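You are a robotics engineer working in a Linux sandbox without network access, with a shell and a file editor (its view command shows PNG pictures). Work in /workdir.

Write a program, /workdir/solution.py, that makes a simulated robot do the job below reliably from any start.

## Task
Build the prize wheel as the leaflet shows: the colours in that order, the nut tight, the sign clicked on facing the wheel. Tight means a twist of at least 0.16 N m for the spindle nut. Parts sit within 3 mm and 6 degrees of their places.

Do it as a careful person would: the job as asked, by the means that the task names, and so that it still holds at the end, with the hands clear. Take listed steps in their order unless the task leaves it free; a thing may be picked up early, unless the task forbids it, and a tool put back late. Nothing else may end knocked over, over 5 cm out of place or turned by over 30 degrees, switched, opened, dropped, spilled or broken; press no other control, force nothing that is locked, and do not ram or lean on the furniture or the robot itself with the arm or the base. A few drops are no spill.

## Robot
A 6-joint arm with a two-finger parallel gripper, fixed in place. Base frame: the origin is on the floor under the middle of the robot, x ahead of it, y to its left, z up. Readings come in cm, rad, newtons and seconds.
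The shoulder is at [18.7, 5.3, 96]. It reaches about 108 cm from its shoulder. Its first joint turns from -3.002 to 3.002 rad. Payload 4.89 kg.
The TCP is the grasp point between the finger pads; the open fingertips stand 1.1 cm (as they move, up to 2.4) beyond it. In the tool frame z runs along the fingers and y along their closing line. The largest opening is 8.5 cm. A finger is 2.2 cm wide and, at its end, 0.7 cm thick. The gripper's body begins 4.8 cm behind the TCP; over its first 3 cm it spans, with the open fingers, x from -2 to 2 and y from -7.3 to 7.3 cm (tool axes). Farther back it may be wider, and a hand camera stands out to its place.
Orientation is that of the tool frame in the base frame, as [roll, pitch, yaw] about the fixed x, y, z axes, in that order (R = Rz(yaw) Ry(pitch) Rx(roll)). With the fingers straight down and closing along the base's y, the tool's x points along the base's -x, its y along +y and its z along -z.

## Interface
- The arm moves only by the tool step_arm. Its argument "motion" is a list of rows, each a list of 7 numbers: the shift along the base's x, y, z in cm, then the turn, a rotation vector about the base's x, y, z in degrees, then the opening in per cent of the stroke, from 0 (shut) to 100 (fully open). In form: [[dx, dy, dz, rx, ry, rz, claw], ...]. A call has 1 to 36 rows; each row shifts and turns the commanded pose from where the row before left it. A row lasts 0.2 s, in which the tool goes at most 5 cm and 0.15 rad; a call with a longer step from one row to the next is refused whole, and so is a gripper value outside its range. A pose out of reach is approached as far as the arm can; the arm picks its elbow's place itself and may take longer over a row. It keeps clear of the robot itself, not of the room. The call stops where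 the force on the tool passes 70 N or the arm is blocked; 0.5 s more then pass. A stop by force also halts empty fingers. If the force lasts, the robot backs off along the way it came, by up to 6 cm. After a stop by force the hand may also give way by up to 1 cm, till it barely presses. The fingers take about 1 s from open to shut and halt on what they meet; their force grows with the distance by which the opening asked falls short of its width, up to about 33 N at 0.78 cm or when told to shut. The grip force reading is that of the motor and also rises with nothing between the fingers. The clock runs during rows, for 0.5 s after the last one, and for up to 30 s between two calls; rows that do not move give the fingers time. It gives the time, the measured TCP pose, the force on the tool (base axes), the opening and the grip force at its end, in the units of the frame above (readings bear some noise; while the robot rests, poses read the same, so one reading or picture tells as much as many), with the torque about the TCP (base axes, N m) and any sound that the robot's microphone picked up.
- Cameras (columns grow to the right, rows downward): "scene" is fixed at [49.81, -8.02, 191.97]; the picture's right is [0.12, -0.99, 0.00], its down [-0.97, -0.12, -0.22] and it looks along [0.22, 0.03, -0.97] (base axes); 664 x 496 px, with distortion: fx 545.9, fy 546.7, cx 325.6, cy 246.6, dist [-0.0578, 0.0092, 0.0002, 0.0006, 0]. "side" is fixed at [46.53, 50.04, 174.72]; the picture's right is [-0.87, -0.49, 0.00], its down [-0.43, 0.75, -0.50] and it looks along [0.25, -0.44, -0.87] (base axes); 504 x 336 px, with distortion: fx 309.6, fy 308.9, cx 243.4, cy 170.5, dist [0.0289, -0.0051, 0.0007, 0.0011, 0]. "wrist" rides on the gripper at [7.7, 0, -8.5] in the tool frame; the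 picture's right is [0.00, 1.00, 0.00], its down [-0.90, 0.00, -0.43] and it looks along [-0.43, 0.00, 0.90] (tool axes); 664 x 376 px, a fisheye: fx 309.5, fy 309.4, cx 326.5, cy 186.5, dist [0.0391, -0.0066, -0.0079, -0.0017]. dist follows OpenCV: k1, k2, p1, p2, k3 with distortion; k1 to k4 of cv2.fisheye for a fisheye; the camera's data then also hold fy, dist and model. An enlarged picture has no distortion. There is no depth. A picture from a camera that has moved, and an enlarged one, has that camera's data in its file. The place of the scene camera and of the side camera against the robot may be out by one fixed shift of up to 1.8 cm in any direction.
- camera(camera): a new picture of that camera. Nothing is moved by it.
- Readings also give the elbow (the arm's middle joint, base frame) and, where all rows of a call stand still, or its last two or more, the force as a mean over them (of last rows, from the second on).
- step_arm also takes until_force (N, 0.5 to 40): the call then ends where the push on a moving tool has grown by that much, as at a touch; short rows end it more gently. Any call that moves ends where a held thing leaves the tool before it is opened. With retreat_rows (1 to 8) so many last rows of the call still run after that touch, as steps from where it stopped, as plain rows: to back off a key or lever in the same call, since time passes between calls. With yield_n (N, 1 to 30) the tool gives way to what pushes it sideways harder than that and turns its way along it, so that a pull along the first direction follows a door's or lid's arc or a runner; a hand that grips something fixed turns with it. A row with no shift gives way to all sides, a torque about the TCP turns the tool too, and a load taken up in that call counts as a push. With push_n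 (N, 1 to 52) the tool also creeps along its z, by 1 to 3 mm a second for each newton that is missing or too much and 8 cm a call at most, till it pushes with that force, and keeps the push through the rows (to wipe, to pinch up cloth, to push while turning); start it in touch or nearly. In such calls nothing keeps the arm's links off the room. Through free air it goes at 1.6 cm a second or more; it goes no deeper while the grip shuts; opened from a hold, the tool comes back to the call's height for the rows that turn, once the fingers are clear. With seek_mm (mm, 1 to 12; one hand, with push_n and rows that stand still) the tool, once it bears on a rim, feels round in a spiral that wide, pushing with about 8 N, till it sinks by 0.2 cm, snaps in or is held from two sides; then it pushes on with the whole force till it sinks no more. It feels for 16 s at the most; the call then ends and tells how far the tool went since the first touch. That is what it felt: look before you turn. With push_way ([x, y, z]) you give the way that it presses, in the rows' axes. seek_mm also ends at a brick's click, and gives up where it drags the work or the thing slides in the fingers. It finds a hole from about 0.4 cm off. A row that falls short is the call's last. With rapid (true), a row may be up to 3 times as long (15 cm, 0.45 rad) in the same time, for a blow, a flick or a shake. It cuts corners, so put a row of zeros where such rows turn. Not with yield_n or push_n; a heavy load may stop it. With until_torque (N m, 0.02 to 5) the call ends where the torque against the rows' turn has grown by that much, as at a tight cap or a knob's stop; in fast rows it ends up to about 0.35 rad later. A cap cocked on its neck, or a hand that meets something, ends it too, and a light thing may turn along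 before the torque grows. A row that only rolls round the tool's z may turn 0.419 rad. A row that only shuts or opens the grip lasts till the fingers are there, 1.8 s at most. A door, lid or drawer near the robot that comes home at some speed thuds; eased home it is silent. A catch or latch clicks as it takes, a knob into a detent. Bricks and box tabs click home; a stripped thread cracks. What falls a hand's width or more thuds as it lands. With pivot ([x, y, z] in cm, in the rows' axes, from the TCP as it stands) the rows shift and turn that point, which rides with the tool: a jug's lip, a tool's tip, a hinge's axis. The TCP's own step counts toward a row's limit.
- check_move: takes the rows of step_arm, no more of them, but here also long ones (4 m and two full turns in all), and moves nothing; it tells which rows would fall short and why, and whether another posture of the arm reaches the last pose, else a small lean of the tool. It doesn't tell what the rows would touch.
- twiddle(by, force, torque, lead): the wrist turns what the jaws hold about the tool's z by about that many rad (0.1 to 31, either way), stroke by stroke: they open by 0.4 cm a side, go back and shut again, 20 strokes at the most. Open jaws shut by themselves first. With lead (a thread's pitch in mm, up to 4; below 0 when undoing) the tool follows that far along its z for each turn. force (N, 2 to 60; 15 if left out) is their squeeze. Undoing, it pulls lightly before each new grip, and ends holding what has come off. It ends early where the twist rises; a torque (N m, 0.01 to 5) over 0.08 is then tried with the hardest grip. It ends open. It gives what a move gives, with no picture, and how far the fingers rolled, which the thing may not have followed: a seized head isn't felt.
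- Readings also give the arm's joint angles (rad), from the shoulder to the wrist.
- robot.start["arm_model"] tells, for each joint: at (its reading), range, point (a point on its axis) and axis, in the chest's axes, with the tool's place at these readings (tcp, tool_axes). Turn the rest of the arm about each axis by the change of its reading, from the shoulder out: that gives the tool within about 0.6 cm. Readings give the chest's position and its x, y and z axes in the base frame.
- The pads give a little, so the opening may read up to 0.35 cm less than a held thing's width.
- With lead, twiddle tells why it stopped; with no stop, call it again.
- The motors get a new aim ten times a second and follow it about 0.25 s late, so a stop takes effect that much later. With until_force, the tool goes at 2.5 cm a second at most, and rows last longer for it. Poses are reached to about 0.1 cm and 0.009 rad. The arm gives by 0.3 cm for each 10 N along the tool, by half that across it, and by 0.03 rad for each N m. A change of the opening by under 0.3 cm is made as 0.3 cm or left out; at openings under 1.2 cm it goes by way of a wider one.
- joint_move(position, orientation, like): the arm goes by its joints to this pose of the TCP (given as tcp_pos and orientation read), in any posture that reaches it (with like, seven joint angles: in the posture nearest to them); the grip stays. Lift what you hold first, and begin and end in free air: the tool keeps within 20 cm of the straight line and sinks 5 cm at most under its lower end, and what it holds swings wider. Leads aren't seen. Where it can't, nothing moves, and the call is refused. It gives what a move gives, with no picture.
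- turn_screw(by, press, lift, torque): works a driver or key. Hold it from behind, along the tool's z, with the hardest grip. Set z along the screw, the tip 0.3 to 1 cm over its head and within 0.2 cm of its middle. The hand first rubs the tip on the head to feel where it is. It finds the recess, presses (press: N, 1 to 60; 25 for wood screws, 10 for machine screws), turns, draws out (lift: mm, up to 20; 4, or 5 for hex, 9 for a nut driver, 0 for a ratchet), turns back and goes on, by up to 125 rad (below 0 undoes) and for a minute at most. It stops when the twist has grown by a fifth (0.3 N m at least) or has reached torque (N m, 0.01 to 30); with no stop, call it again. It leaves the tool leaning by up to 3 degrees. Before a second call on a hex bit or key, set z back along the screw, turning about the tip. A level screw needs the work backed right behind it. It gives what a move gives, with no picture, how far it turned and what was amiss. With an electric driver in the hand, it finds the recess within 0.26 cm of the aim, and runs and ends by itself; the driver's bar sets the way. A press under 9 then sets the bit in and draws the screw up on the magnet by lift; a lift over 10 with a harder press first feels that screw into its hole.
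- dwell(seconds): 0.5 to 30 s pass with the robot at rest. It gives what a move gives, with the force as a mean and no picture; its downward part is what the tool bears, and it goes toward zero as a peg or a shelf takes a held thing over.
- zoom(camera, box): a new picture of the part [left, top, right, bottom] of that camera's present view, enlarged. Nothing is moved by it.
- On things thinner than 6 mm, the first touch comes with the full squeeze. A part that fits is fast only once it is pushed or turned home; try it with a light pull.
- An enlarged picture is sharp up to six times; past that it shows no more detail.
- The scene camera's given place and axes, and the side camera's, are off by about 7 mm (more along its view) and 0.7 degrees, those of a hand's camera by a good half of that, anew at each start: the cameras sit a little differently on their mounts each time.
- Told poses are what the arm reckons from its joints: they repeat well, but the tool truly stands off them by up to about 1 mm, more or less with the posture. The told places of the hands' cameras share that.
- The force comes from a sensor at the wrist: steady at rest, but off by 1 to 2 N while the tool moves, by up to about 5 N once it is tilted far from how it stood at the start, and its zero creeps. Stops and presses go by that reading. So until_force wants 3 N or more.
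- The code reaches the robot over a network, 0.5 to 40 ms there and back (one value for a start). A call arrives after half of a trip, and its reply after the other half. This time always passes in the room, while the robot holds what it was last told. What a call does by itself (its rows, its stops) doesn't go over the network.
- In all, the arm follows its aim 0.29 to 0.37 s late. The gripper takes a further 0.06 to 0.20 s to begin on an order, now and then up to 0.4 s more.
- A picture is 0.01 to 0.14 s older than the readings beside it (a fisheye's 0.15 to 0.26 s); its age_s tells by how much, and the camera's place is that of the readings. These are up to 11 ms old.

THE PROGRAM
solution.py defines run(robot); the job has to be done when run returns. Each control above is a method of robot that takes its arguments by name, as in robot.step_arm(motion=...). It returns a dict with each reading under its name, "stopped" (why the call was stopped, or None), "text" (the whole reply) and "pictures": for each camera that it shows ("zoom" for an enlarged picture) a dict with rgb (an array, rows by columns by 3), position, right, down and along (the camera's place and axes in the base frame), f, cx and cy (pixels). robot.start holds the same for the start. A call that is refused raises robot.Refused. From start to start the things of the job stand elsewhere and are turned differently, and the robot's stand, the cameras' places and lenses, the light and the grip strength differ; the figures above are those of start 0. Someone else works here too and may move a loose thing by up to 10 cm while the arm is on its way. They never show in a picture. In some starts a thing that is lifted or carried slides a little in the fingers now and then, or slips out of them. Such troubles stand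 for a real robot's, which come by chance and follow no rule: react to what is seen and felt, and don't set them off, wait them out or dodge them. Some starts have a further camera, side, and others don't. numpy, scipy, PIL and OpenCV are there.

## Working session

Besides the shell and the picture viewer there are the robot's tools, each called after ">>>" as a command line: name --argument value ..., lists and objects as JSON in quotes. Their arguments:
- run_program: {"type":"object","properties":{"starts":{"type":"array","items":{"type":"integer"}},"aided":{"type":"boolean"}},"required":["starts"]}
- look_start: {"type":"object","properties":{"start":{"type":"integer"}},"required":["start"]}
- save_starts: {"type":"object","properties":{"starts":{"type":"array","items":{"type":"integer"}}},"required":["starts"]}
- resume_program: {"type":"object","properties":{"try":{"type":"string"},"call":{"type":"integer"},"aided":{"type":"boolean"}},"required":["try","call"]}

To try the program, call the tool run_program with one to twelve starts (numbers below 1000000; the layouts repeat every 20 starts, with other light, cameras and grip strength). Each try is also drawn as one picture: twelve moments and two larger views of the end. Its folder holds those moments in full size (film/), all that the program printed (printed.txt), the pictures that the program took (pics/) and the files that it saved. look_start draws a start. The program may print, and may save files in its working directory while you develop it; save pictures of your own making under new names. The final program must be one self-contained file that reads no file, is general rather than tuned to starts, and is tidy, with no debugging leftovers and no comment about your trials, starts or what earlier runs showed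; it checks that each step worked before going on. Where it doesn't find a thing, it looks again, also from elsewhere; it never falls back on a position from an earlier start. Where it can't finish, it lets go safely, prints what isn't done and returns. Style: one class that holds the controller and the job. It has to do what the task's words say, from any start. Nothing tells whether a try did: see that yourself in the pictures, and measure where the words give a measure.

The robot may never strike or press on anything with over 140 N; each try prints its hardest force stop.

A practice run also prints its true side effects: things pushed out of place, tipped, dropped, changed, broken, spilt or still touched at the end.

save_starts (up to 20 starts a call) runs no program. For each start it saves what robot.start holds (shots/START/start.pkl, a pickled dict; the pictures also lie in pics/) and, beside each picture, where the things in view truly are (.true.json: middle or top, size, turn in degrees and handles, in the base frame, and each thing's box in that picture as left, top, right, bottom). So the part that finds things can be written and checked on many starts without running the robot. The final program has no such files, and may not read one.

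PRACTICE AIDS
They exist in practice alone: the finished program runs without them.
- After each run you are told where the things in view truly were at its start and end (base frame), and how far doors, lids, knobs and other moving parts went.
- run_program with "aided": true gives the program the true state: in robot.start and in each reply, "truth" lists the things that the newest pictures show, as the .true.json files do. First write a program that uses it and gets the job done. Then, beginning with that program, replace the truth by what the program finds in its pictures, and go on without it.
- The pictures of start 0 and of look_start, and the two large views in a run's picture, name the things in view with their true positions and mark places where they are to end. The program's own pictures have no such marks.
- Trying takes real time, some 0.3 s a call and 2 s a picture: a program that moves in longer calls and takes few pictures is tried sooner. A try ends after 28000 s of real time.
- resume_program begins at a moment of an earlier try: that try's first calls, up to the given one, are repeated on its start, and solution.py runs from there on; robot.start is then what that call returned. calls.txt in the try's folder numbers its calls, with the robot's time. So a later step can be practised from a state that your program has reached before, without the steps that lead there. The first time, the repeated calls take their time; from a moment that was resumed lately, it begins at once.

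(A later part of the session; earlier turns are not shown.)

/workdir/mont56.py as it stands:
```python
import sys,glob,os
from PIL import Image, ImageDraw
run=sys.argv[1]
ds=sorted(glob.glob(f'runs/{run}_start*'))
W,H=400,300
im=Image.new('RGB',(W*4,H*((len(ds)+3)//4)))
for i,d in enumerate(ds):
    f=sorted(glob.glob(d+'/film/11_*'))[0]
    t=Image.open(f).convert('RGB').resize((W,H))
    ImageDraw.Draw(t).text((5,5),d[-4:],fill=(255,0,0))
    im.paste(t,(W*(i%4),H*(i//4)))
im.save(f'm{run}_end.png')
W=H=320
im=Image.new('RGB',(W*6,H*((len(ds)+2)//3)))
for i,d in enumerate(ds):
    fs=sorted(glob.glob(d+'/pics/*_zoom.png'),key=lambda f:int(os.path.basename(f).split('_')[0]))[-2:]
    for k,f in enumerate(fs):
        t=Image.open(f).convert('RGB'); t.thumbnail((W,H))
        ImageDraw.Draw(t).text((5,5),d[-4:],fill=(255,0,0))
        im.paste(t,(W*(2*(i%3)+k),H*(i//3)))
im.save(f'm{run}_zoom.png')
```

View /workdir/m056_end.png

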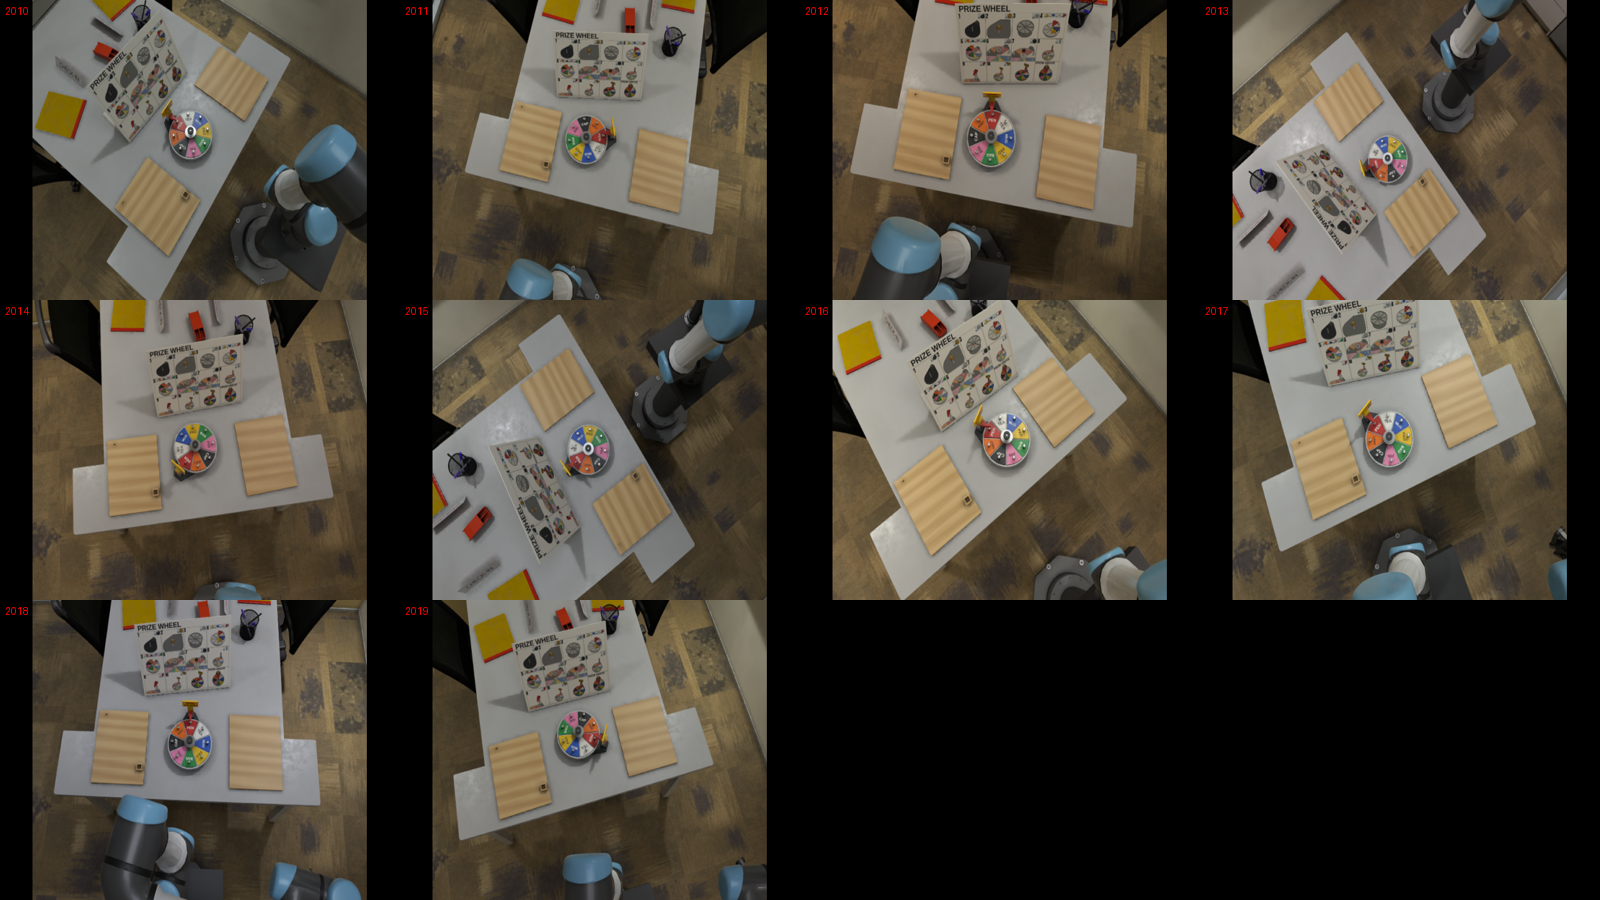

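View /workdir/m056_zoom.png

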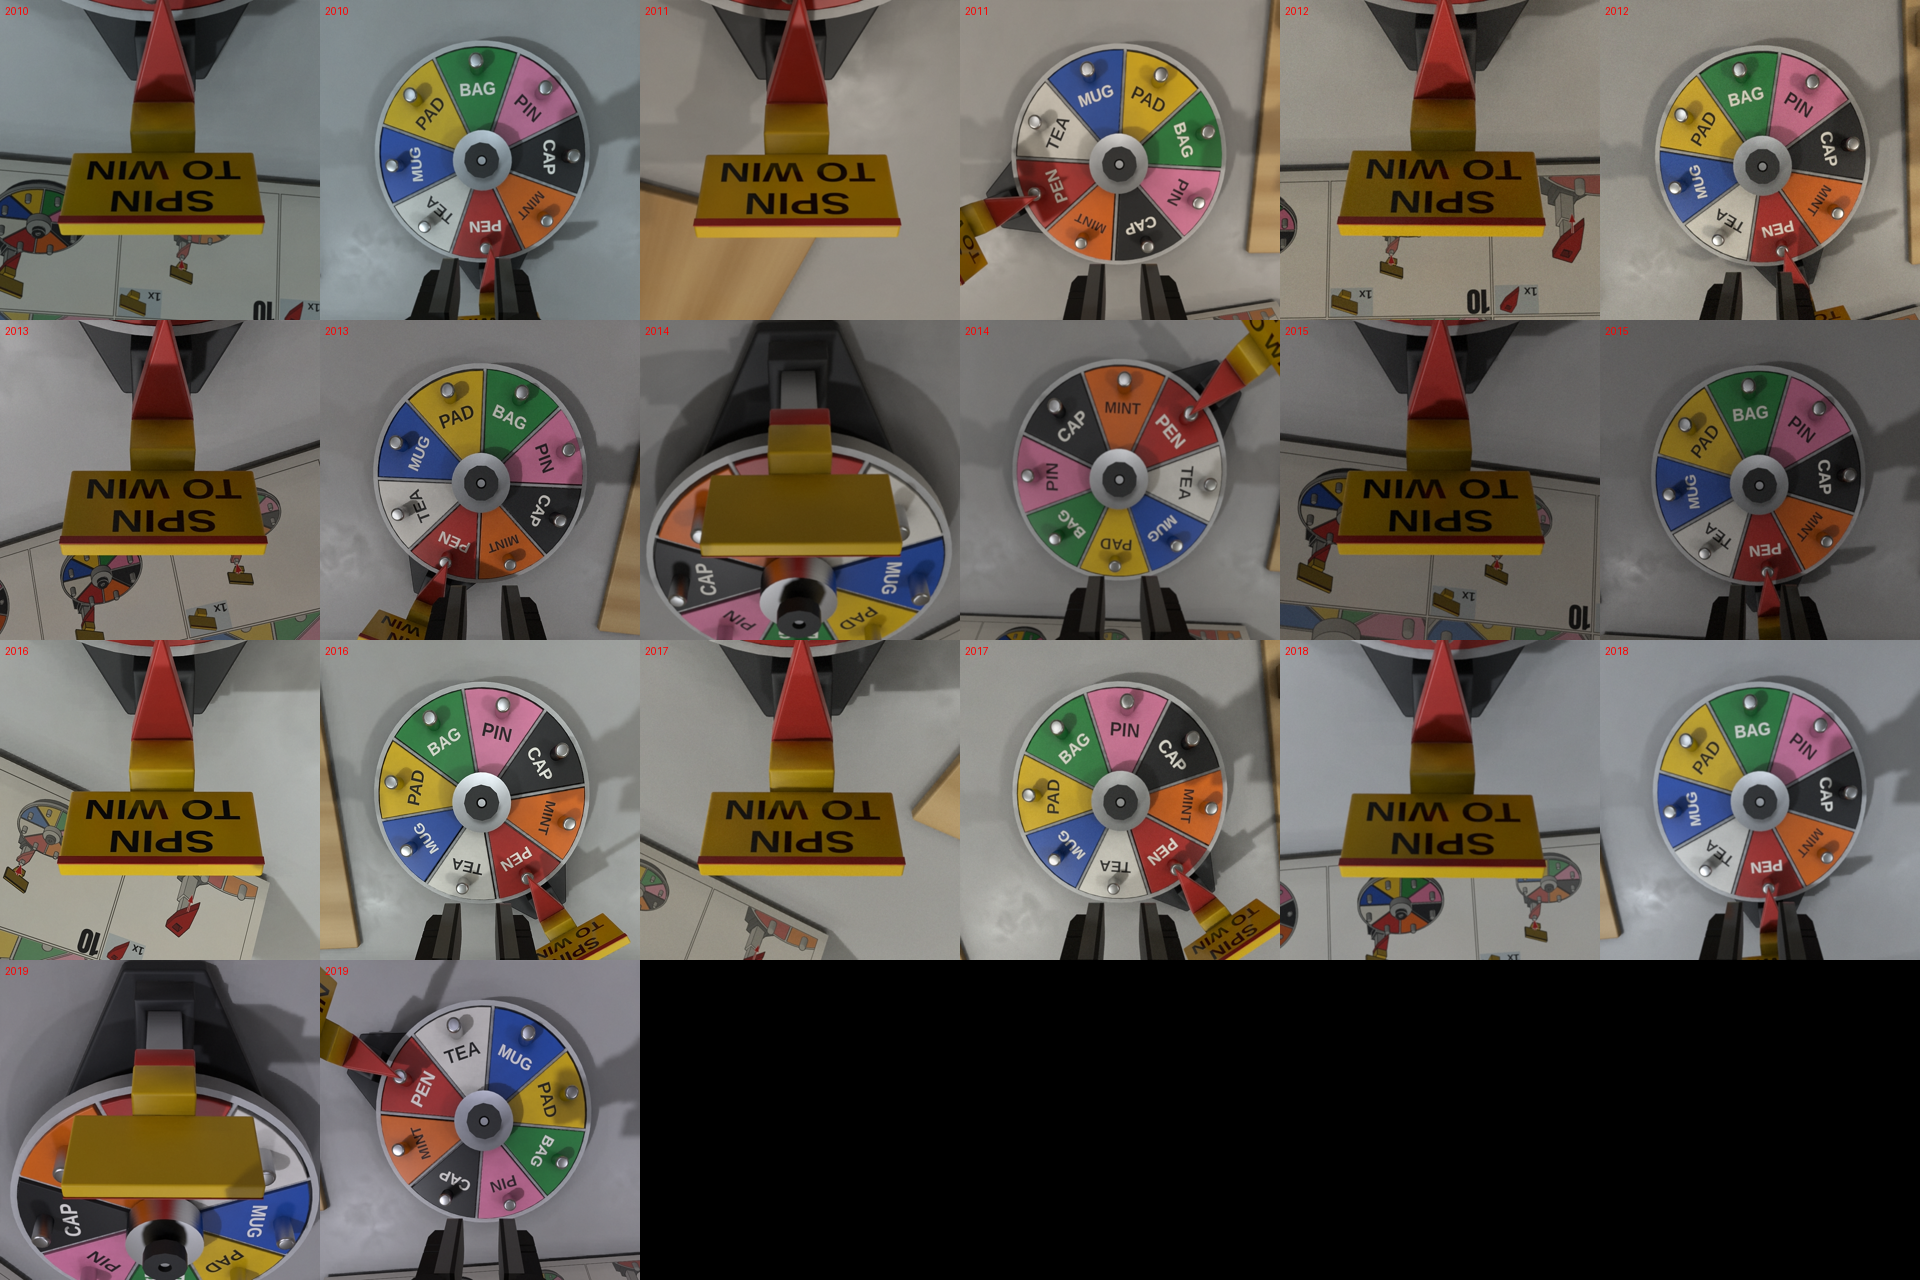

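>>> run_program --starts '[2100,2101,2102,2103,2104,2105,2106,2107,2108,2109]'

```text
start 2100: the program ran to its end; ended at 949 s after 408 calls; force stops 0; side effects: none; picture: runs/057_start2100/film.png
truly, at the start (base frame, cm): prize wheel foot middle [79.9, -1.4, 78.9], turned -88.0 degrees; bearing collar middle [59.4, 31.1, 76.3], turned -130.0 degrees; spinning wheel middle [78.3, 24.7, 77.4], turned -90.0 degrees; red prize wedge middle [75.0, -41.0, 77.3], turned -96.0 degrees; white prize wedge middle [86.4, -23.0, 77.1], turned -59.0 degrees; blue prize wedge middle [65.2, -36.2, 77.3], turned -90.0 degrees; yellow prize wedge middle [85.2, -44.1, 77.3], turned -90.0 degrees; green prize wedge middle [72.0, -54.7, 76.4], turned -111.0 degrees; pink prize wedge middle [85.2, -36.2, 77.3], turned -90.0 degrees; black prize wedge middle [75.1, -24.5, 77.3], turned -148.0 degrees; orange prize wedge middle [65.2, -28.3, 77.3], turned -90.0 degrees; hub cover middle [75.4, 47.1, 76.0], turned 43.0 degrees; pointer post middle [67.0, 16.4, 80.2], turned -90.0 degrees; pointer arrow middle [68.7, -15.5, 75.6], turned 98.0 degrees; spindle nut middle [61.1, 4.3, 75.7], turned -71.0 degrees; prize wheel sign middle [99.3, 35.2, 76.0], turned 123.0 degrees
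truly, at the end (base frame, cm): prize wheel foot middle [79.9, -1.4, 78.9], turned -88.0 degrees; bearing collar middle [76.9, -1.5, 77.0], turned -171.0 degrees; spinning wheel middle [77.0, -1.5, 79.3], turned -88.0 degrees; red prize wedge middle [82.6, -1.3, 79.8], turned -88.0 degrees; white prize wedge middle [81.1, -5.4, 79.8], turned -133.0 degrees; blue prize wedge middle [77.2, -7.2, 79.8], turned -179.0 degrees; yellow prize wedge middle [73.1, -5.6, 79.8], turned 137.0 degrees; green prize wedge middle [71.4, -1.7, 79.8], turned 92.0 degrees; pink prize wedge middle [72.9, 2.3, 79.8], turned 47.0 degrees; black prize wedge middle [76.8, 4.2, 79.8], turned 2.0 degrees; orange prize wedge middle [80.9, 2.7, 79.8], turned -43.0 degrees; hub cover middle [77.0, -1.5, 80.4], turned 13.0 degrees; pointer post middle [89.4, -1.1, 80.5], turned -88.0 degrees; pointer arrow middle [87.4, -1.1, 82.8], turned -88.0 degrees; spindle nut middle [77.0, -1.5, 82.4], turned -88.0 degrees; prize wheel sign middle [89.4, -1.1, 86.4], turned -88.0 degrees
The prize wheel is built.

start 2101: the program ran to its end; ended at 1137 s after 452 calls; force stops 0; side effects: none; picture: runs/057_start2101/film.png
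truly, at the start (base frame, cm): prize wheel foot middle [66.4, 0.4, 78.9], turned -91.0 degrees; bearing collar middle [61.7, 51.2, 75.8], turned 115.0 degrees; spinning wheel middle [63.4, 27.3, 77.4], turned -86.0 degrees; red prize wedge middle [60.2, -31.2, 77.3], turned -90.0 degrees; white prize wedge middle [68.0, -13.9, 76.4], turned 95.0 degrees; blue prize wedge middle [47.8, -24.6, 77.3], turned 36.0 degrees; yellow prize wedge middle [84.1, -38.0, 76.4], turned 142.0 degrees; green prize wedge middle [50.9, -48.1, 76.4], turned 155.0 degrees; pink prize wedge middle [70.2, -31.2, 77.3], turned -90.0 degrees; black prize wedge middle [47.0, -9.3, 76.4], turned -99.0 degrees; orange prize wedge middle [45.0, 6.3, 76.4], turned 10.0 degrees; hub cover middle [45.2, 39.5, 76.6], turned 166.0 degrees; pointer post middle [52.7, 18.2, 80.2], turned -86.0 degrees; pointer arrow middle [61.4, -39.4, 76.5], turned 89.0 degrees; spindle nut middle [65.0, 44.7, 75.7], turned 106.0 degrees; prize wheel sign middle [75.9, 41.5, 76.2], turned 2.0 degrees
truly, at the end (base frame, cm): prize wheel foot middle [66.4, 0.4, 78.9], turned -91.0 degrees; bearing collar middle [63.4, 0.4, 77.0], turned 68.0 degrees; spinning wheel middle [63.5, 0.4, 79.3], turned -92.0 degrees; red prize wedge middle [69.1, 0.2, 79.8], turned -92.0 degrees; white prize wedge middle [67.4, -3.7, 79.8], turned -137.0 degrees; blue prize wedge middle [63.3, -5.3, 79.8], turned 178.0 degrees; yellow prize wedge middle [59.4, -3.4, 79.8], turned 133.0 degrees; green prize wedge middle [57.8, 0.6, 79.8], turned 88.0 degrees; pink prize wedge middle [59.6, 4.5, 79.8], turned 43.0 degrees; black prize wedge middle [63.7, 6.1, 79.8], turned -2.0 degrees; orange prize wedge middle [67.7, 4.3, 79.8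], turned -47.0 degrees; hub cover middle [63.4, 0.4, 80.4], turned 114.0 degrees; pointer post middle [75.9, 0.2, 80.5], turned -91.0 degrees; pointer arrow middle [73.9, 0.3, 82.8], turned -91.0 degrees; spindle nut middle [63.5, 0.4, 82.4], turned 58.0 degrees; prize wheel sign middle [75.9, 0.2, 86.4], turned -92.0 degrees
Setback: the white has slipped out of the fingers.
Setback: the yellow has been moved.
Setback: the arrow has slipped out of the fingers.
The prize wheel is built.

start 2102: the program ran to its end; ended at 934 s after 376 calls; force stops 0; side effects: none; picture: runs/057_start2102/film.png
truly, at the start (base frame, cm): prize wheel foot middle [70.0, 0.1, 78.9], turned -79.0 degrees; bearing collar middle [52.4, 13.3, 75.8], turned 0.0 degrees; spinning wheel middle [68.3, 29.7, 77.4], turned -90.0 degrees; red prize wedge middle [63.1, -29.8, 77.3], turned -89.0 degrees; white prize wedge middle [74.6, -17.7, 77.3], turned -11.0 degrees; blue prize wedge middle [51.2, -35.9, 77.3], turned 93.0 degrees; yellow prize wedge middle [81.6, -39.6, 76.7], turned 6.0 degrees; green prize wedge middle [63.2, -37.7, 77.3], turned -89.0 degrees; pink prize wedge middle [73.1, -29.8, 77.3], turned -89.0 degrees; black prize wedge middle [50.4, -6.4, 76.4], turned -131.0 degrees; orange prize wedge middle [52.9, -19.1, 77.3], turned 101.0 degrees; hub cover middle [52.1, 5.6, 76.0], turned 17.0 degrees; pointer post middle [57.0, 21.4, 80.2], turned -90.0 degrees; pointer arrow middle [62.9, -48.5, 75.6], turned 79.0 degrees; spindle nut middle [62.0, 52.5, 75.7], turned -46.0 degrees; prize wheel sign middle [78.7, 39.5, 78.9], turned -90.0 degrees
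truly, at the end (base frame, cm): prize wheel foot middle [70.0, 0.1, 78.9], turned -79.0 degrees; bearing collar middle [67.2, -0.5, 77.0], turned -9.0 degrees; spinning wheel middle [67.2, -0.5, 79.3], turned -80.0 degrees; red prize wedge middle [72.8, 0.5, 79.8], turned -80.0 degrees; white prize wedge middle [71.9, -3.7, 79.8], turned -125.0 degrees; blue prize wedge middle [68.2, -6.0, 79.8], turned -170.0 degrees; yellow prize wedge middle [64.0, -5.1, 79.8], turned 145.0 degrees; green prize wedge middle [61.6, -1.5, 79.8], turned 100.0 degrees; pink prize wedge middle [62.6, 2.8, 79.8], turned 55.0 degrees; black prize wedge middle [66.2, 5.2, 79.8], turned 11.0 degrees; orange prize wedge middle [70.5, 4.2, 79.8], turned -35.0 degrees; hub cover middle [67.2, -0.5, 80.4], turned 10.0 degrees; pointer post middle [79.4, 1.8, 80.5], turned -80.0 degrees; pointer arrow middle [77.4, 1.5, 82.8], turned -80.0 degrees; spindle nut middle [67.2, -0.5, 82.4], turned -78.0 degrees; prize wheel sign middle [79.4, 1.8, 86.4], turned -81.0 degrees
The prize wheel is built.

start 2103: the program ran to its end; ended at 1124 s after 441 calls; force stops 0; side effects: none; picture: runs/057_start2103/film.png
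truly, at the start (base frame, cm): prize wheel foot middle [65.0, -4.0, 78.9], turned -94.0 degrees; bearing collar middle [44.0, 12.1, 75.8], turned 61.0 degrees; spinning wheel middle [63.3, 24.7, 77.4], turned -90.0 degrees; red prize wedge middle [60.5, -36.4, 77.3], turned -90.0 degrees; white prize wedge middle [71.5, -20.8, 76.8], turned 142.0 degrees; blue prize wedge middle [45.2, -34.0, 77.2], turned 20.0 degrees; yellow prize wedge middle [78.0, -46.0, 77.0], turned -46.0 degrees; green prize wedge middle [48.5, -47.0, 77.3], turned -25.0 degrees; pink prize wedge middle [70.5, -36.4, 77.3], turned -90.0 degrees; black prize wedge middle [58.7, -23.7, 77.2], turned 77.0 degrees; orange prize wedge middle [46.2, 2.8, 76.4], turned -46.0 degrees; hub cover middle [58.0, 46.4, 76.0], turned -116.0 degrees; pointer post middle [52.0, 16.4, 80.2], turned -90.0 degrees; pointer arrow middle [46.6, -7.9, 75.6], turned -108.0 degrees; spindle nut middle [49.8, 43.4, 75.7], turned -93.0 degrees; prize wheel sign middle [79.8, 30.4, 76.0], turned -19.0 degrees
truly, at the end (base frame, cm): prize wheel foot middle [65.0, -4.0, 78.9], turned -94.0 degrees; bearing collar middle [62.1, -3.8, 77.0], turned -175.0 degrees; spinning wheel middle [62.1, -3.9, 79.3], turned -94.0 degrees; red prize wedge middle [67.8, -4.3, 79.8], turned -93.0 degrees; white prize wedge middle [65.8, -8.2, 79.8], turned -139.0 degrees; blue prize wedge middle [61.7, -9.5, 79.8], turned 176.0 degrees; yellow prize wedge middle [57.8, -7.6, 79.8], turned 131.0 degrees; green prize wedge middle [56.4, -3.5, 79.8], turned 86.0 degrees; pink prize wedge middle [58.4, 0.4, 79.8], turned 41.0 degrees; black prize wedge middle [62.5, 1.8, 79.8], turned -4.0 degrees; orange prize wedge middle [66.4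, -0.1, 79.8], turned -49.0 degrees; hub cover middle [62.1, -3.9, 80.4], turned -171.0 degrees; pointer post middle [74.5, -4.6, 80.5], turned -94.0 degrees; pointer arrow middle [72.5, -4.5, 82.8], turned -94.0 degrees; spindle nut middle [62.1, -3.8, 82.4], turned -154.0 degrees; prize wheel sign middle [74.5, -4.6, 86.4], turned -94.0 degrees
Setback: the collar has slipped out of the fingers.
Setback: the pink has been moved.
The prize wheel is built.

start 2104: the program ran to its end; ended at 1041 s after 421 calls; force stops 0; side effects: none; picture: runs/057_start2104/film.png
truly, at the start (base frame, cm): prize wheel foot middle [62.9, 1.9, 78.9], turned 1.0 degrees; bearing collar middle [46.4, 9.8, 75.8], turned -87.0 degrees; spinning wheel middle [58.3, 29.7, 77.4], turned -90.0 degrees; red prize wedge middle [54.7, -33.7, 77.3], turned -82.0 degrees; white prize wedge middle [67.8, -17.4, 77.1], turned 179.0 degrees; blue prize wedge middle [40.7, -11.6, 76.4], turned 49.0 degrees; yellow prize wedge middle [65.1, -38.8, 77.3], turned -87.0 degrees; green prize wedge middle [44.0, -51.5, 76.4], turned -84.0 degrees; pink prize wedge middle [64.7, -30.9, 77.3], turned -87.0 degrees; black prize wedge middle [54.2, -23.5, 77.3], turned -87.0 degrees; orange prize wedge middle [42.5, -25.8, 77.3], turned -2.0 degrees; hub cover middle [42.7, 42.1, 76.9], turned -55.0 degrees; pointer post middle [47.0, 21.4, 80.2], turned -90.0 degrees; pointer arrow middle [44.4, -38.4, 76.5], turned -120.0 degrees; spindle nut middle [50.1, -5.6, 75.7], turned 10.0 degrees; prize wheel sign middle [66.0, 43.8, 76.3], turned -179.0 degrees
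truly, at the end (base frame, cm): prize wheel foot middle [62.9, 1.9, 78.9], turned 1.0 degrees; bearing collar middle [62.9, -1.0, 77.0], turned -104.0 degrees; spinning wheel middle [63.0, -1.0, 79.3], turned 1.0 degrees; red prize wedge middle [62.9, 4.7, 79.8], turned 1.0 degrees; white prize wedge middle [66.9, 3.0, 79.8], turned -44.0 degrees; blue prize wedge middle [68.6, -1.0, 79.8], turned -89.0 degrees; yellow prize wedge middle [67.1, -5.0, 79.8], turned -134.0 degrees; green prize wedge middle [63.1, -6.7, 79.8], turned -180.0 degrees; pink prize wedge middle [59.0, -5.1, 79.8], turned 136.0 degrees; black prize wedge middle [57.4, -1.1, 79.8], turned 91.0 degrees; orange prize wedge middle [58.9, 2.9, 79.8], turned 46.0 degrees; hub cover middle [62.9, -1.0, 80.4], turned -96.0 degrees; pointer post middle [62.7, 11.4, 80.5], turned -90.0 degrees; pointer arrow middle [62.7, 9.4, 82.8], turned 1.0 degrees; spindle nut middle [62.9, -1.0, 82.4], turned -27.0 degrees; prize wheel sign middle [62.7, 11.4, 86.4], turned 1.0 degrees
Setback: the white has been moved.
The prize wheel is built.

start 2105: the program ran to its end; ended at 1021 s after 406 calls; force stops 0; side effects: none; picture: runs/057_start2105/film.png
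truly, at the start (base frame, cm): prize wheel foot middle [71.0, -4.8, 78.9], turned -177.0 degrees; bearing collar middle [56.3, 51.1, 75.8], turned -156.0 degrees; spinning wheel middle [68.3, 29.7, 77.4], turned -90.0 degrees; red prize wedge middle [65.1, -35.2, 77.3], turned -96.0 degrees; white prize wedge middle [75.2, -23.3, 77.3], turned -90.0 degrees; blue prize wedge middle [55.2, -31.2, 77.3], turned -90.0 degrees; yellow prize wedge middle [98.6, -26.6, 76.4], turned 79.0 degrees; green prize wedge middle [64.2, -50.6, 76.4], turned 34.0 degrees; pink prize wedge middle [88.2, -25.8, 76.4], turned -5.0 degrees; black prize wedge middle [55.1, -6.2, 76.4], turned 160.0 degrees; orange prize wedge middle [55.2, -23.3, 77.3], turned -90.0 degrees; hub cover middle [51.3, 31.1, 76.9], turned -178.0 degrees; pointer post middle [57.0, 21.4, 80.2], turned -90.0 degrees; pointer arrow middle [55.5, -39.1, 76.5], turned -90.0 degrees; spindle nut middle [49.3, 23.5, 75.9], turned 165.0 degrees; prize wheel sign middle [79.7, 13.8, 76.0], turned 164.0 degrees
truly, at the end (base frame, cm): prize wheel foot middle [71.0, -4.8, 78.9], turned -177.0 degrees; bearing collar middle [70.8, -1.9, 77.0], turned 156.0 degrees; spinning wheel middle [70.8, -1.9, 79.3], turned -180.0 degrees; red prize wedge middle [70.8, -7.5, 79.8], turned -180.0 degrees; white prize wedge middle [66.9, -5.9, 79.8], turned 135.0 degrees; blue prize wedge middle [65.2, -1.9, 79.8], turned 90.0 degrees; yellow prize wedge middle [66.8, 2.1, 79.8], turned 45.0 degrees; green prize wedge middle [70.8, 3.8, 79.8], turned 0.0 degrees; pink prize wedge middle [74.8, 2.2, 79.8], turned -45.0 degrees; black prize wedge middle [76.5, -1.8, 79.8], turned -90.0 degrees; orange prize wedge middle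 [74.9, -5.9, 79.8], turned -135.0 degrees; hub cover middle [70.9, -1.9, 80.4], turned 146.0 degrees; pointer post middle [71.5, -14.3, 80.5], turned -87.0 degrees; pointer arrow middle [71.3, -12.3, 82.8], turned -177.0 degrees; spindle nut middle [70.9, -1.9, 82.4], turned 152.0 degrees; prize wheel sign middle [71.5, -14.3, 86.4], turned -176.0 degrees
Setback: the blue has been moved.
The prize wheel is built.

start 2106: the program ran to its end; ended at 944 s after 403 calls; force stops 0; side effects: none; picture: runs/057_start2106/film.png
truly, at the start (base frame, cm): prize wheel foot middle [80.6, -1.4, 78.9], turned -161.0 degrees; bearing collar middle [58.9, 4.0, 75.8], turned -120.0 degrees; spinning wheel middle [78.3, 24.7, 77.4], turned -90.0 degrees; red prize wedge middle [75.2, -36.2, 77.3], turned -90.0 degrees; white prize wedge middle [89.3, -20.6, 76.4], turned 91.0 degrees; blue prize wedge middle [75.4, -20.1, 76.4], turned -92.0 degrees; yellow prize wedge middle [85.2, -44.1, 77.3], turned -90.0 degrees; green prize wedge middle [75.2, -44.1, 77.3], turned -90.0 degrees; pink prize wedge middle [86.2, -34.1, 77.3], turned -56.0 degrees; black prize wedge middle [60.6, -24.9, 77.3], turned -162.0 degrees; orange prize wedge middle [70.0, -54.6, 76.4], turned -173.0 degrees; hub cover middle [73.7, 44.3, 76.0], turned 126.0 degrees; pointer post middle [67.0, 16.4, 80.2], turned -90.0 degrees; pointer arrow middle [65.5, -44.1, 76.5], turned -90.0 degrees; spindle nut middle [57.9, 21.3, 75.7], turned -65.0 degrees; prize wheel sign middle [95.4, 31.7, 76.0], turned -133.0 degrees
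truly, at the end (base frame, cm): prize wheel foot middle [80.6, -1.4, 78.9], turned -161.0 degrees; bearing collar middle [79.6, 1.4, 77.0], turned -123.0 degrees; spinning wheel middle [79.6, 1.4, 79.3], turned -161.0 degrees; red prize wedge middle [81.5, -4.0, 79.8], turned -161.0 degrees; white prize wedge middle [77.2, -3.7, 79.8], turned 154.0 degrees; blue prize wedge middle [74.2, -0.5, 79.8], turned 109.0 degrees; yellow prize wedge middle [74.5, 3.8, 79.8], turned 64.0 degrees; green prize wedge middle [77.7, 6.8, 79.8], turned 19.0 degrees; pink prize wedge middle [82.1, 6.4, 79.8], turned -26.0 degrees; black prize wedge middle [85.0, 3.2, 79.8], turned -71.0 degrees; orange prize wedge middle [84.7, -1.2, 79.8], turned -116.0 degrees; hub cover middle [79.7, 1.4, 80.4], turned 99.0 degrees; pointer post middle [83.7, -10.4, 80.5], turned -71.0 degrees; pointer arrow middle [83.1, -8.5, 82.8], turned -161.0 degrees; spindle nut middle [79.6, 1.4, 82.4], turned -71.0 degrees; prize wheel sign middle [83.7, -10.4, 86.4], turned -161.0 degrees
The prize wheel is built.

start 2107: the program ran to its end; ended at 1030 s after 425 calls; force stops 0; side effects: none; picture: runs/057_start2107/film.png
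truly, at the start (base frame, cm): prize wheel foot middle [72.0, -11.3, 78.9], turned -111.0 degrees; bearing collar middle [53.8, 27.8, 75.8], turned 134.0 degrees; spinning wheel middle [73.3, 14.7, 77.4], turned -90.0 degrees; red prize wedge middle [72.5, -45.1, 77.3], turned -93.0 degrees; white prize wedge middle [83.0, -31.5, 77.0], turned -179.0 degrees; blue prize wedge middle [61.8, -49.5, 77.3], turned -179.0 degrees; yellow prize wedge middle [82.1, -53.4, 77.3], turned -93.0 degrees; green prize wedge middle [72.1, -56.9, 77.3], turned -70.0 degrees; pink prize wedge middle [82.5, -45.6, 77.3], turned -93.0 degrees; black prize wedge middle [72.9, -31.6, 77.1], turned 162.0 degrees; orange prize wedge middle [58.0, -30.5, 77.0], turned 42.0 degrees; hub cover middle [70.3, 37.3, 76.0], turned 70.0 degrees; pointer post middle [62.0, 6.4, 80.2], turned -90.0 degrees; pointer arrow middle [68.4, -65.6, 75.6], turned -118.0 degrees; spindle nut middle [54.1, 7.1, 75.7], turned -23.0 degrees; prize wheel sign middle [88.5, 21.2, 76.2], turned -131.0 degrees
truly, at the end (base frame, cm): prize wheel foot middle [72.0, -11.3, 78.9], turned -111.0 degrees; bearing collar middle [69.3, -10.3, 77.0], turned 113.0 degrees; spinning wheel middle [69.3, -10.3, 79.3], turned -111.0 degrees; red prize wedge middle [74.6, -12.3, 79.8], turned -111.0 degrees; white prize wedge middle [71.6, -15.5, 79.8], turned -156.0 degrees; blue prize wedge middle [67.3, -15.7, 79.8], turned 159.0 degrees; yellow prize wedge middle [64.1, -12.7, 79.8], turned 114.0 degrees; green prize wedge middle [64.1, -8.3, 79.8], turned 69.0 degrees; pink prize wedge middle [67.0, -5.2, 79.8], turned 24.0 degrees; black prize wedge middle [71.3, -5.0, 79.8], turned -21.0 degrees; orange prize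 wedge middle [74.6, -8.0, 79.8], turned -66.0 degrees; hub cover middle [69.3, -10.3, 80.4], turned 25.0 degrees; pointer post middle [80.9, -14.8, 80.5], turned -111.0 degrees; pointer arrow middle [79.0, -14.1, 82.8], turned -111.0 degrees; spindle nut middle [69.3, -10.3, 82.4], turned -53.0 degrees; prize wheel sign middle [80.9, -14.8, 86.4], turned -111.0 degrees
Setback: the white has been moved.
The prize wheel is built.

start 2108: the program ran to its end; ended at 928 s after 392 calls; force stops 0; side effects: none; picture: runs/057_start2108/film.png
truly, at the start (base frame, cm): prize wheel foot middle [70.1, -14.4, 78.9], turned -20.0 degrees; bearing collar middle [62.6, 35.2, 75.8], turned 27.0 degrees; spinning wheel middle [68.3, 14.7, 77.4], turned -90.0 degrees; red prize wedge middle [63.4, -51.5, 77.3], turned -13.0 degrees; white prize wedge middle [74.9, -34.1, 77.3], turned 164.0 degrees; blue prize wedge middle [53.4, -64.4, 76.4], turned -32.0 degrees; yellow prize wedge middle [75.2, -55.4, 77.3], turned -94.0 degrees; green prize wedge middle [53.1, -37.6, 77.3], turned -104.0 degrees; pink prize wedge middle [72.9, -45.6, 77.3], turned -89.0 degrees; black prize wedge middle [62.7, -37.9, 77.3], turned -89.0 degrees; orange prize wedge middle [51.3, -18.5, 76.4], turned -111.0 degrees; hub cover middle [52.0, 0.3, 76.0], turned 155.0 degrees; pointer post middle [57.0, 6.4, 80.2], turned -90.0 degrees; pointer arrow middle [51.5, -55.6, 76.5], turned 82.0 degrees; spindle nut middle [48.8, -6.7, 75.7], turned 141.0 degrees; prize wheel sign middle [86.7, 22.5, 76.0], turned -117.0 degrees
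truly, at the end (base frame, cm): prize wheel foot middle [70.1, -14.4, 78.9], turned -20.0 degrees; bearing collar middle [69.1, -17.2, 77.0], turned -12.0 degrees; spinning wheel middle [69.1, -17.2, 79.3], turned -20.0 degrees; red prize wedge middle [71.1, -11.8, 79.8], turned -20.0 degrees; white prize wedge middle [74.3, -14.8, 79.8], turned -65.0 degrees; blue prize wedge middle [74.5, -19.2, 79.8], turned -110.0 degrees; yellow prize wedge middle [71.6, -22.4, 79.8], turned -155.0 degrees; green prize wedge middle [67.1, -22.5, 79.8], turned 160.0 degrees; pink prize wedge middle [63.9, -19.6, 79.8], turned 114.0 degrees; black prize wedge middle [63.9, -15.2, 79.8], turned 70.0 degrees; orange prize wedge middle [66.7, -12.0, 79.8], turned 24.0 degrees; hub cover middle [69.1, -17.2, 80.4], turned -153.0 degrees; pointer post middle [73.3, -5.5, 80.5], turned -110.0 degrees; pointer arrow middle [72.7, -7.3, 82.8], turned -20.0 degrees; spindle nut middle [69.1, -17.1, 82.4], turned 130.0 degrees; prize wheel sign middle [73.3, -5.5, 86.4], turned -20.0 degrees
The prize wheel is built.

start 2109: the program ran to its end; ended at 1133 s after 456 calls; force stops 0; side effects: none; picture: runs/057_start2109/film.png
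truly, at the start (base frame, cm): prize wheel foot middle [69.6, 3.4, 78.9], turned 99.0 degrees; bearing collar middle [49.3, 10.3, 75.8], turned 0.0 degrees; spinning wheel middle [68.5, 34.0, 77.4], turned -89.0 degrees; red prize wedge middle [64.3, -26.2, 77.3], turned -87.0 degrees; white prize wedge middle [73.8, -17.7, 77.3], turned -87.0 degrees; blue prize wedge middle [54.3, -26.7, 77.3], turned -87.0 degrees; yellow prize wedge middle [74.7, -33.5, 77.3], turned -87.0 degrees; green prize wedge middle [64.9, -36.8, 77.3], turned 80.0 degrees; pink prize wedge middle [98.6, -26.3, 76.4], turned 174.0 degrees; black prize wedge middle [49.7, 0.5, 76.4], turned -111.0 degrees; orange prize wedge middle [53.7, -42.6, 76.4], turned -133.0 degrees; hub cover middle [48.8, 36.9, 76.5], turned 125.0 degrees; pointer post middle [57.3, 25.5, 80.2], turned -89.0 degrees; pointer arrow middle [48.8, -34.0, 76.3], turned 78.0 degrees; spindle nut middle [48.9, 29.7, 75.7], turned -97.0 degrees; prize wheel sign middle [83.7, 45.6, 76.2], turned 52.0 degrees
truly, at the end (base frame, cm): prize wheel foot middle [69.6, 3.4, 78.9], turned 99.0 degrees; bearing collar middle [72.4, 3.8, 77.0], turned -2.0 degrees; spinning wheel middle [72.4, 3.8, 79.3], turned 97.0 degrees; red prize wedge middle [66.8, 3.1, 79.8], turned 97.0 degrees; white prize wedge middle [68.0, 7.3, 79.8], turned 52.0 degrees; blue prize wedge middle [71.7, 9.5, 79.8], turned 7.0 degrees; yellow prize wedge middle [75.9, 8.3, 79.8], turned -38.0 degrees; green prize wedge middle [78.1, 4.5, 79.8], turned -82.0 degrees; pink prize wedge middle [76.9, 0.3, 79.8], turned -128.0 degrees; black prize wedge middle [73.1, -1.9, 79.8], turned -173.0 degrees; orange prize wedge middle [69.0, -0.7, 79.8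], turned 142.0 degrees; hub cover middle [72.4, 3.8, 80.4], turned 85.0 degrees; pointer post middle [60.2, 1.9, 80.5], turned -82.0 degrees; pointer arrow middle [62.1, 2.2, 82.8], turned 98.0 degrees; spindle nut middle [72.4, 3.8, 82.4], turned -128.0 degrees; prize wheel sign middle [60.2, 1.9, 86.4], turned 98.0 degrees
Setback: the orange has been moved.
Setback: the sign has slipped out of the fingers.
The prize wheel is built.
```

```bash
cd /workdir && python3 mont56.py 057 && for d in runs/057_start*; do echo "$d twiddles $(grep -c twiddle $d/calls.txt) $(cmp $d/solution.py solution.py && echo same-file)"; done; for d in runs/056_start*; do cmp $d/solution.py solution.py; done; cat runs/05[67]_start*/printed.txt | sort | uniq -c
```

```text
runs/057_start2100 twiddles 4 same-file
runs/057_start2101 twiddles 4 same-file
runs/057_start2102 twiddles 4 same-file
runs/057_start2103 twiddles 4 same-file
runs/057_start2104 twiddles 4 same-file
runs/057_start2105 twiddles 4 same-file
runs/057_start2106 twiddles 4 same-file
runs/057_start2107 twiddles 4 same-file
runs/057_start2108 twiddles 4 same-file
runs/057_start2109 twiddles 4 same-file
      1 Setback: the arrow has been moved.
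      1 Setback: the arrow has slipped out of the fingers.
      1 Setback: the blue has been moved.
      1 Setback: the blue has slipped out of the fingers.
      1 Setback: the collar has slipped out of the fingers.
      1 Setback: the cover has slipped out of the fingers.
      1 Setback: the green has slipped out of the fingers.
      1 Setback: the orange has been moved.
      1 Setback: the pink has been moved.
      1 Setback: the sign has slipped out of the fingers.
      3 Setback: the white has been moved.
      1 Setback: the white has slipped out of the fingers.
      1 Setback: the yellow has been moved.
     20 The prize wheel is built.
```

View /workdir/m057_end.png

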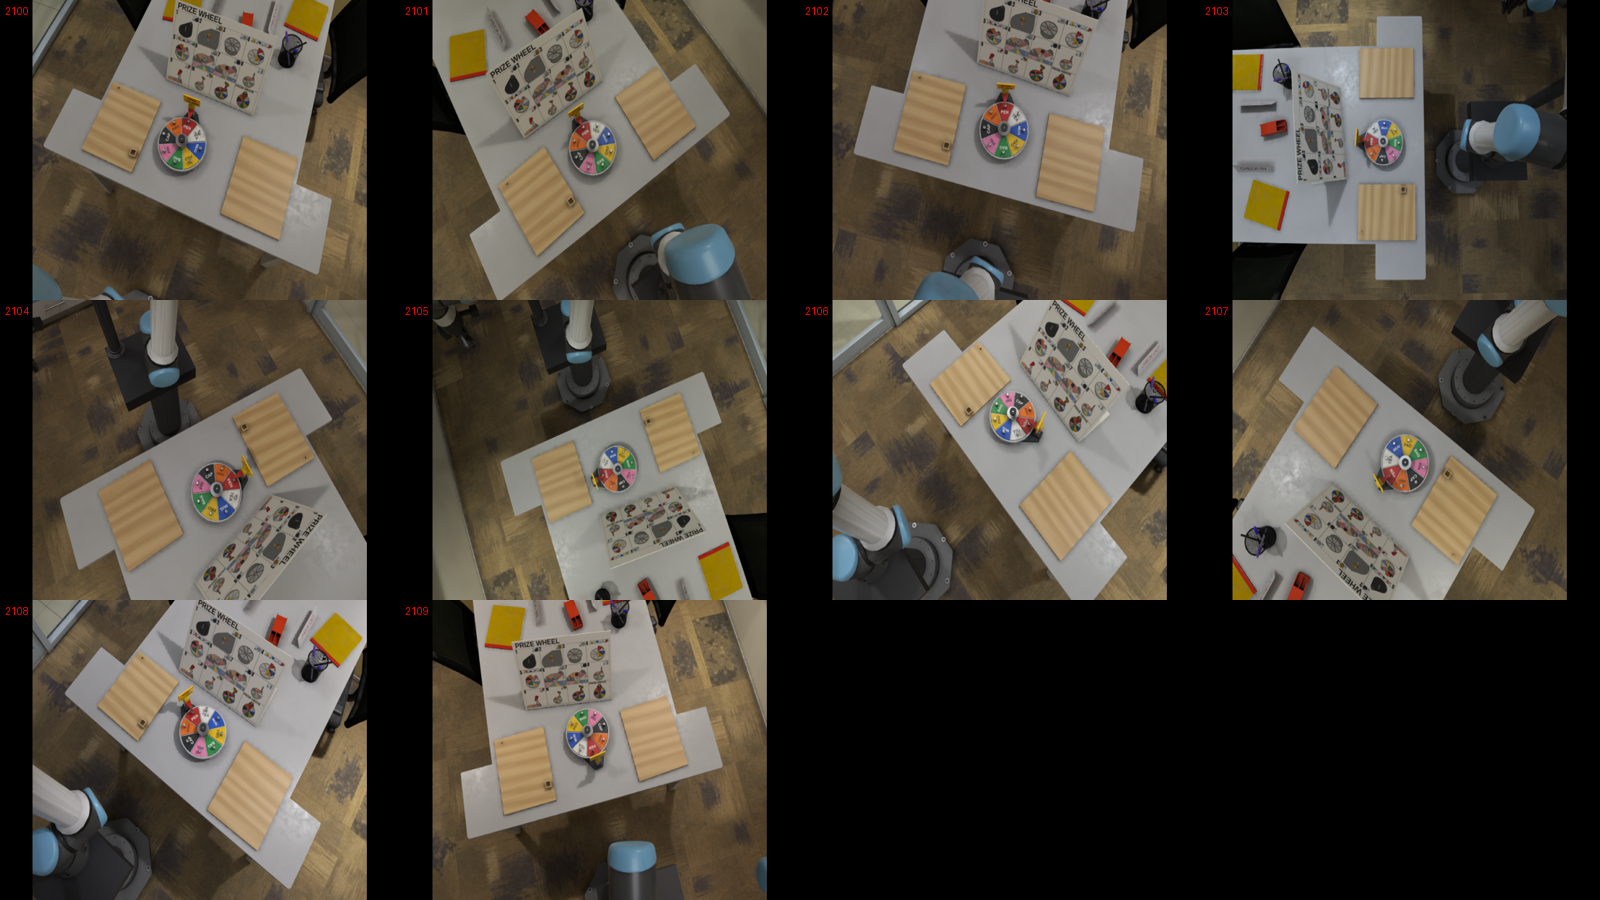

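View /workdir/m057_zoom.png

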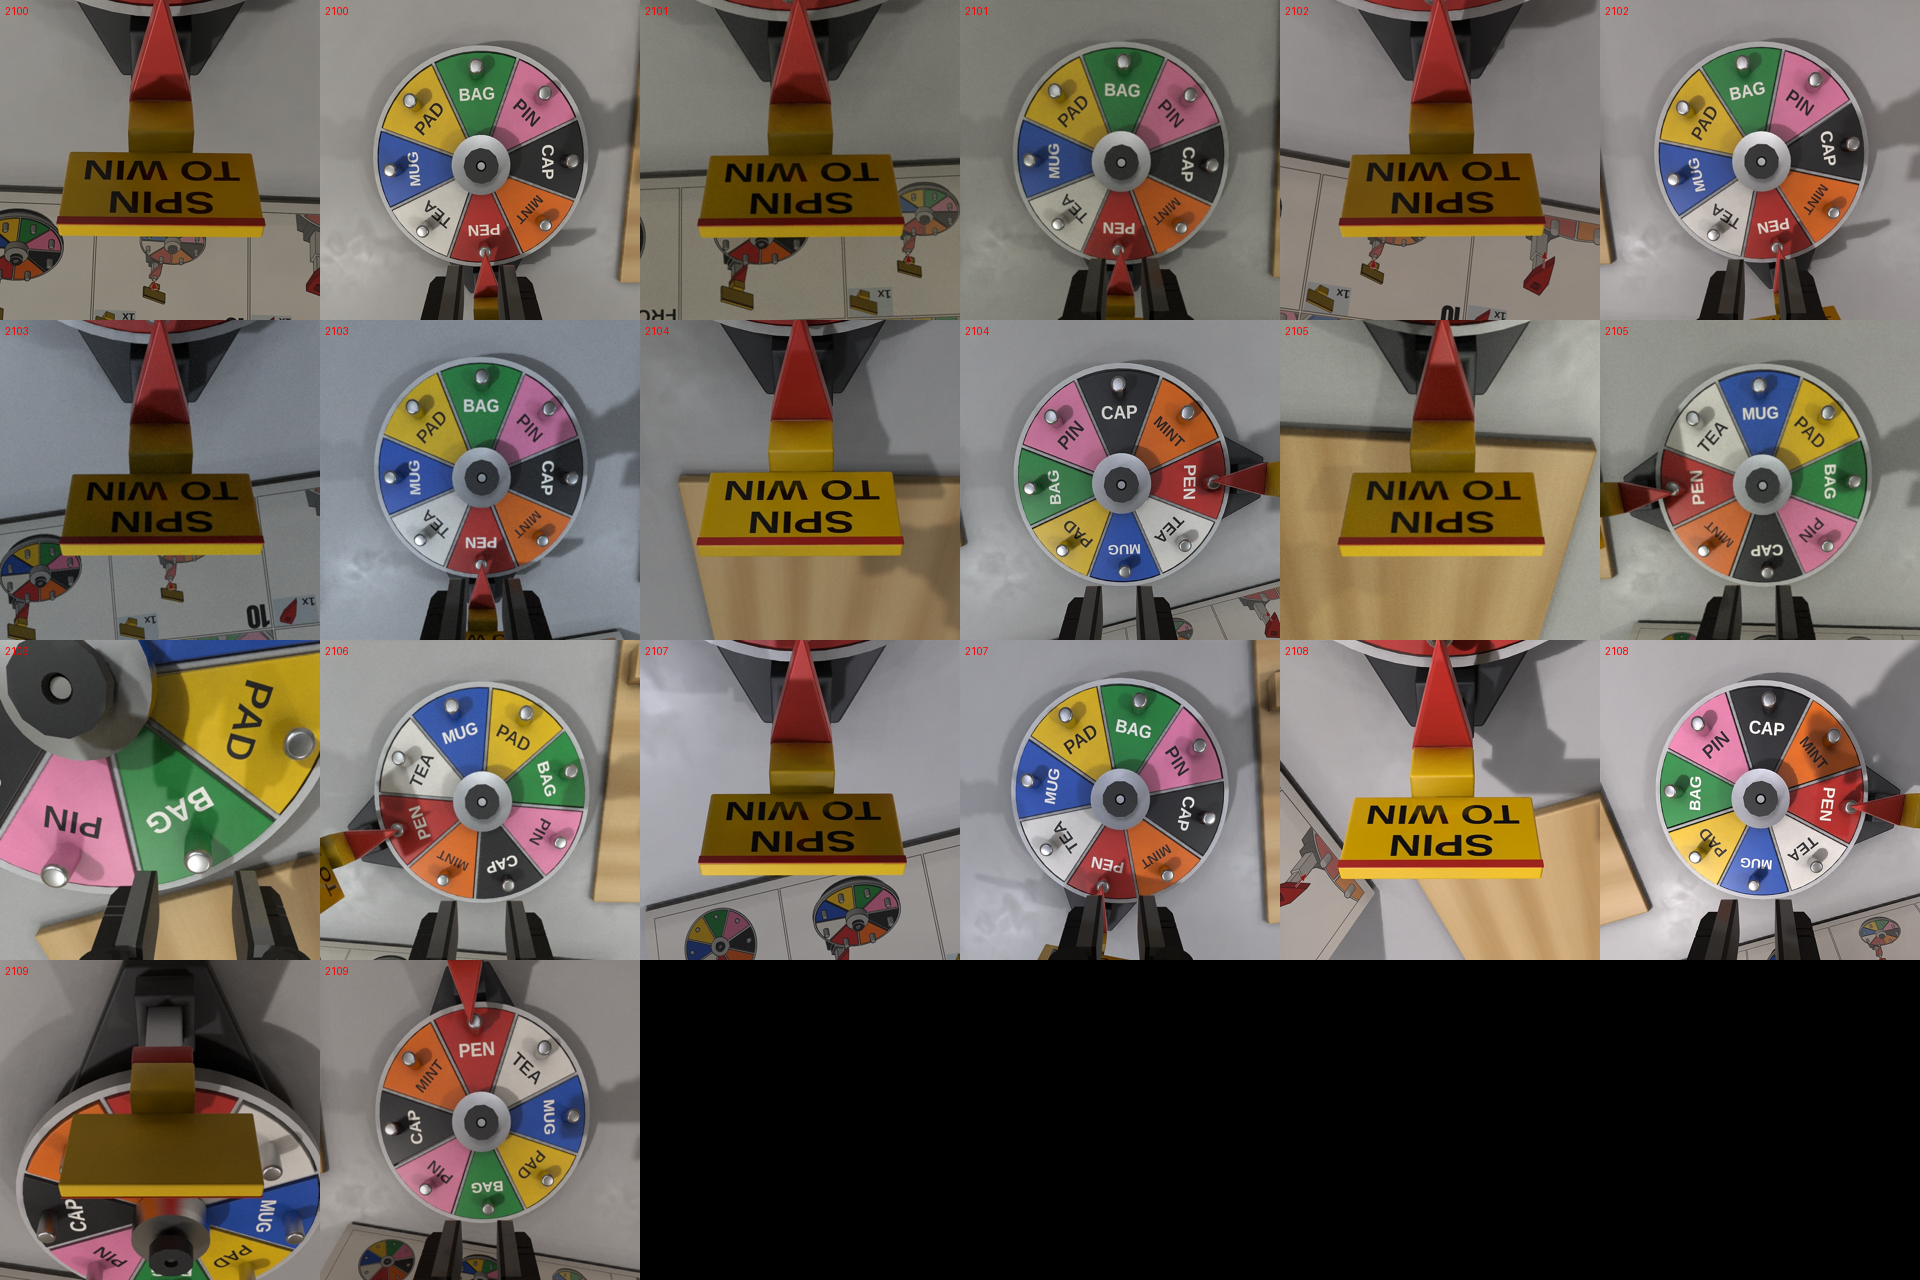

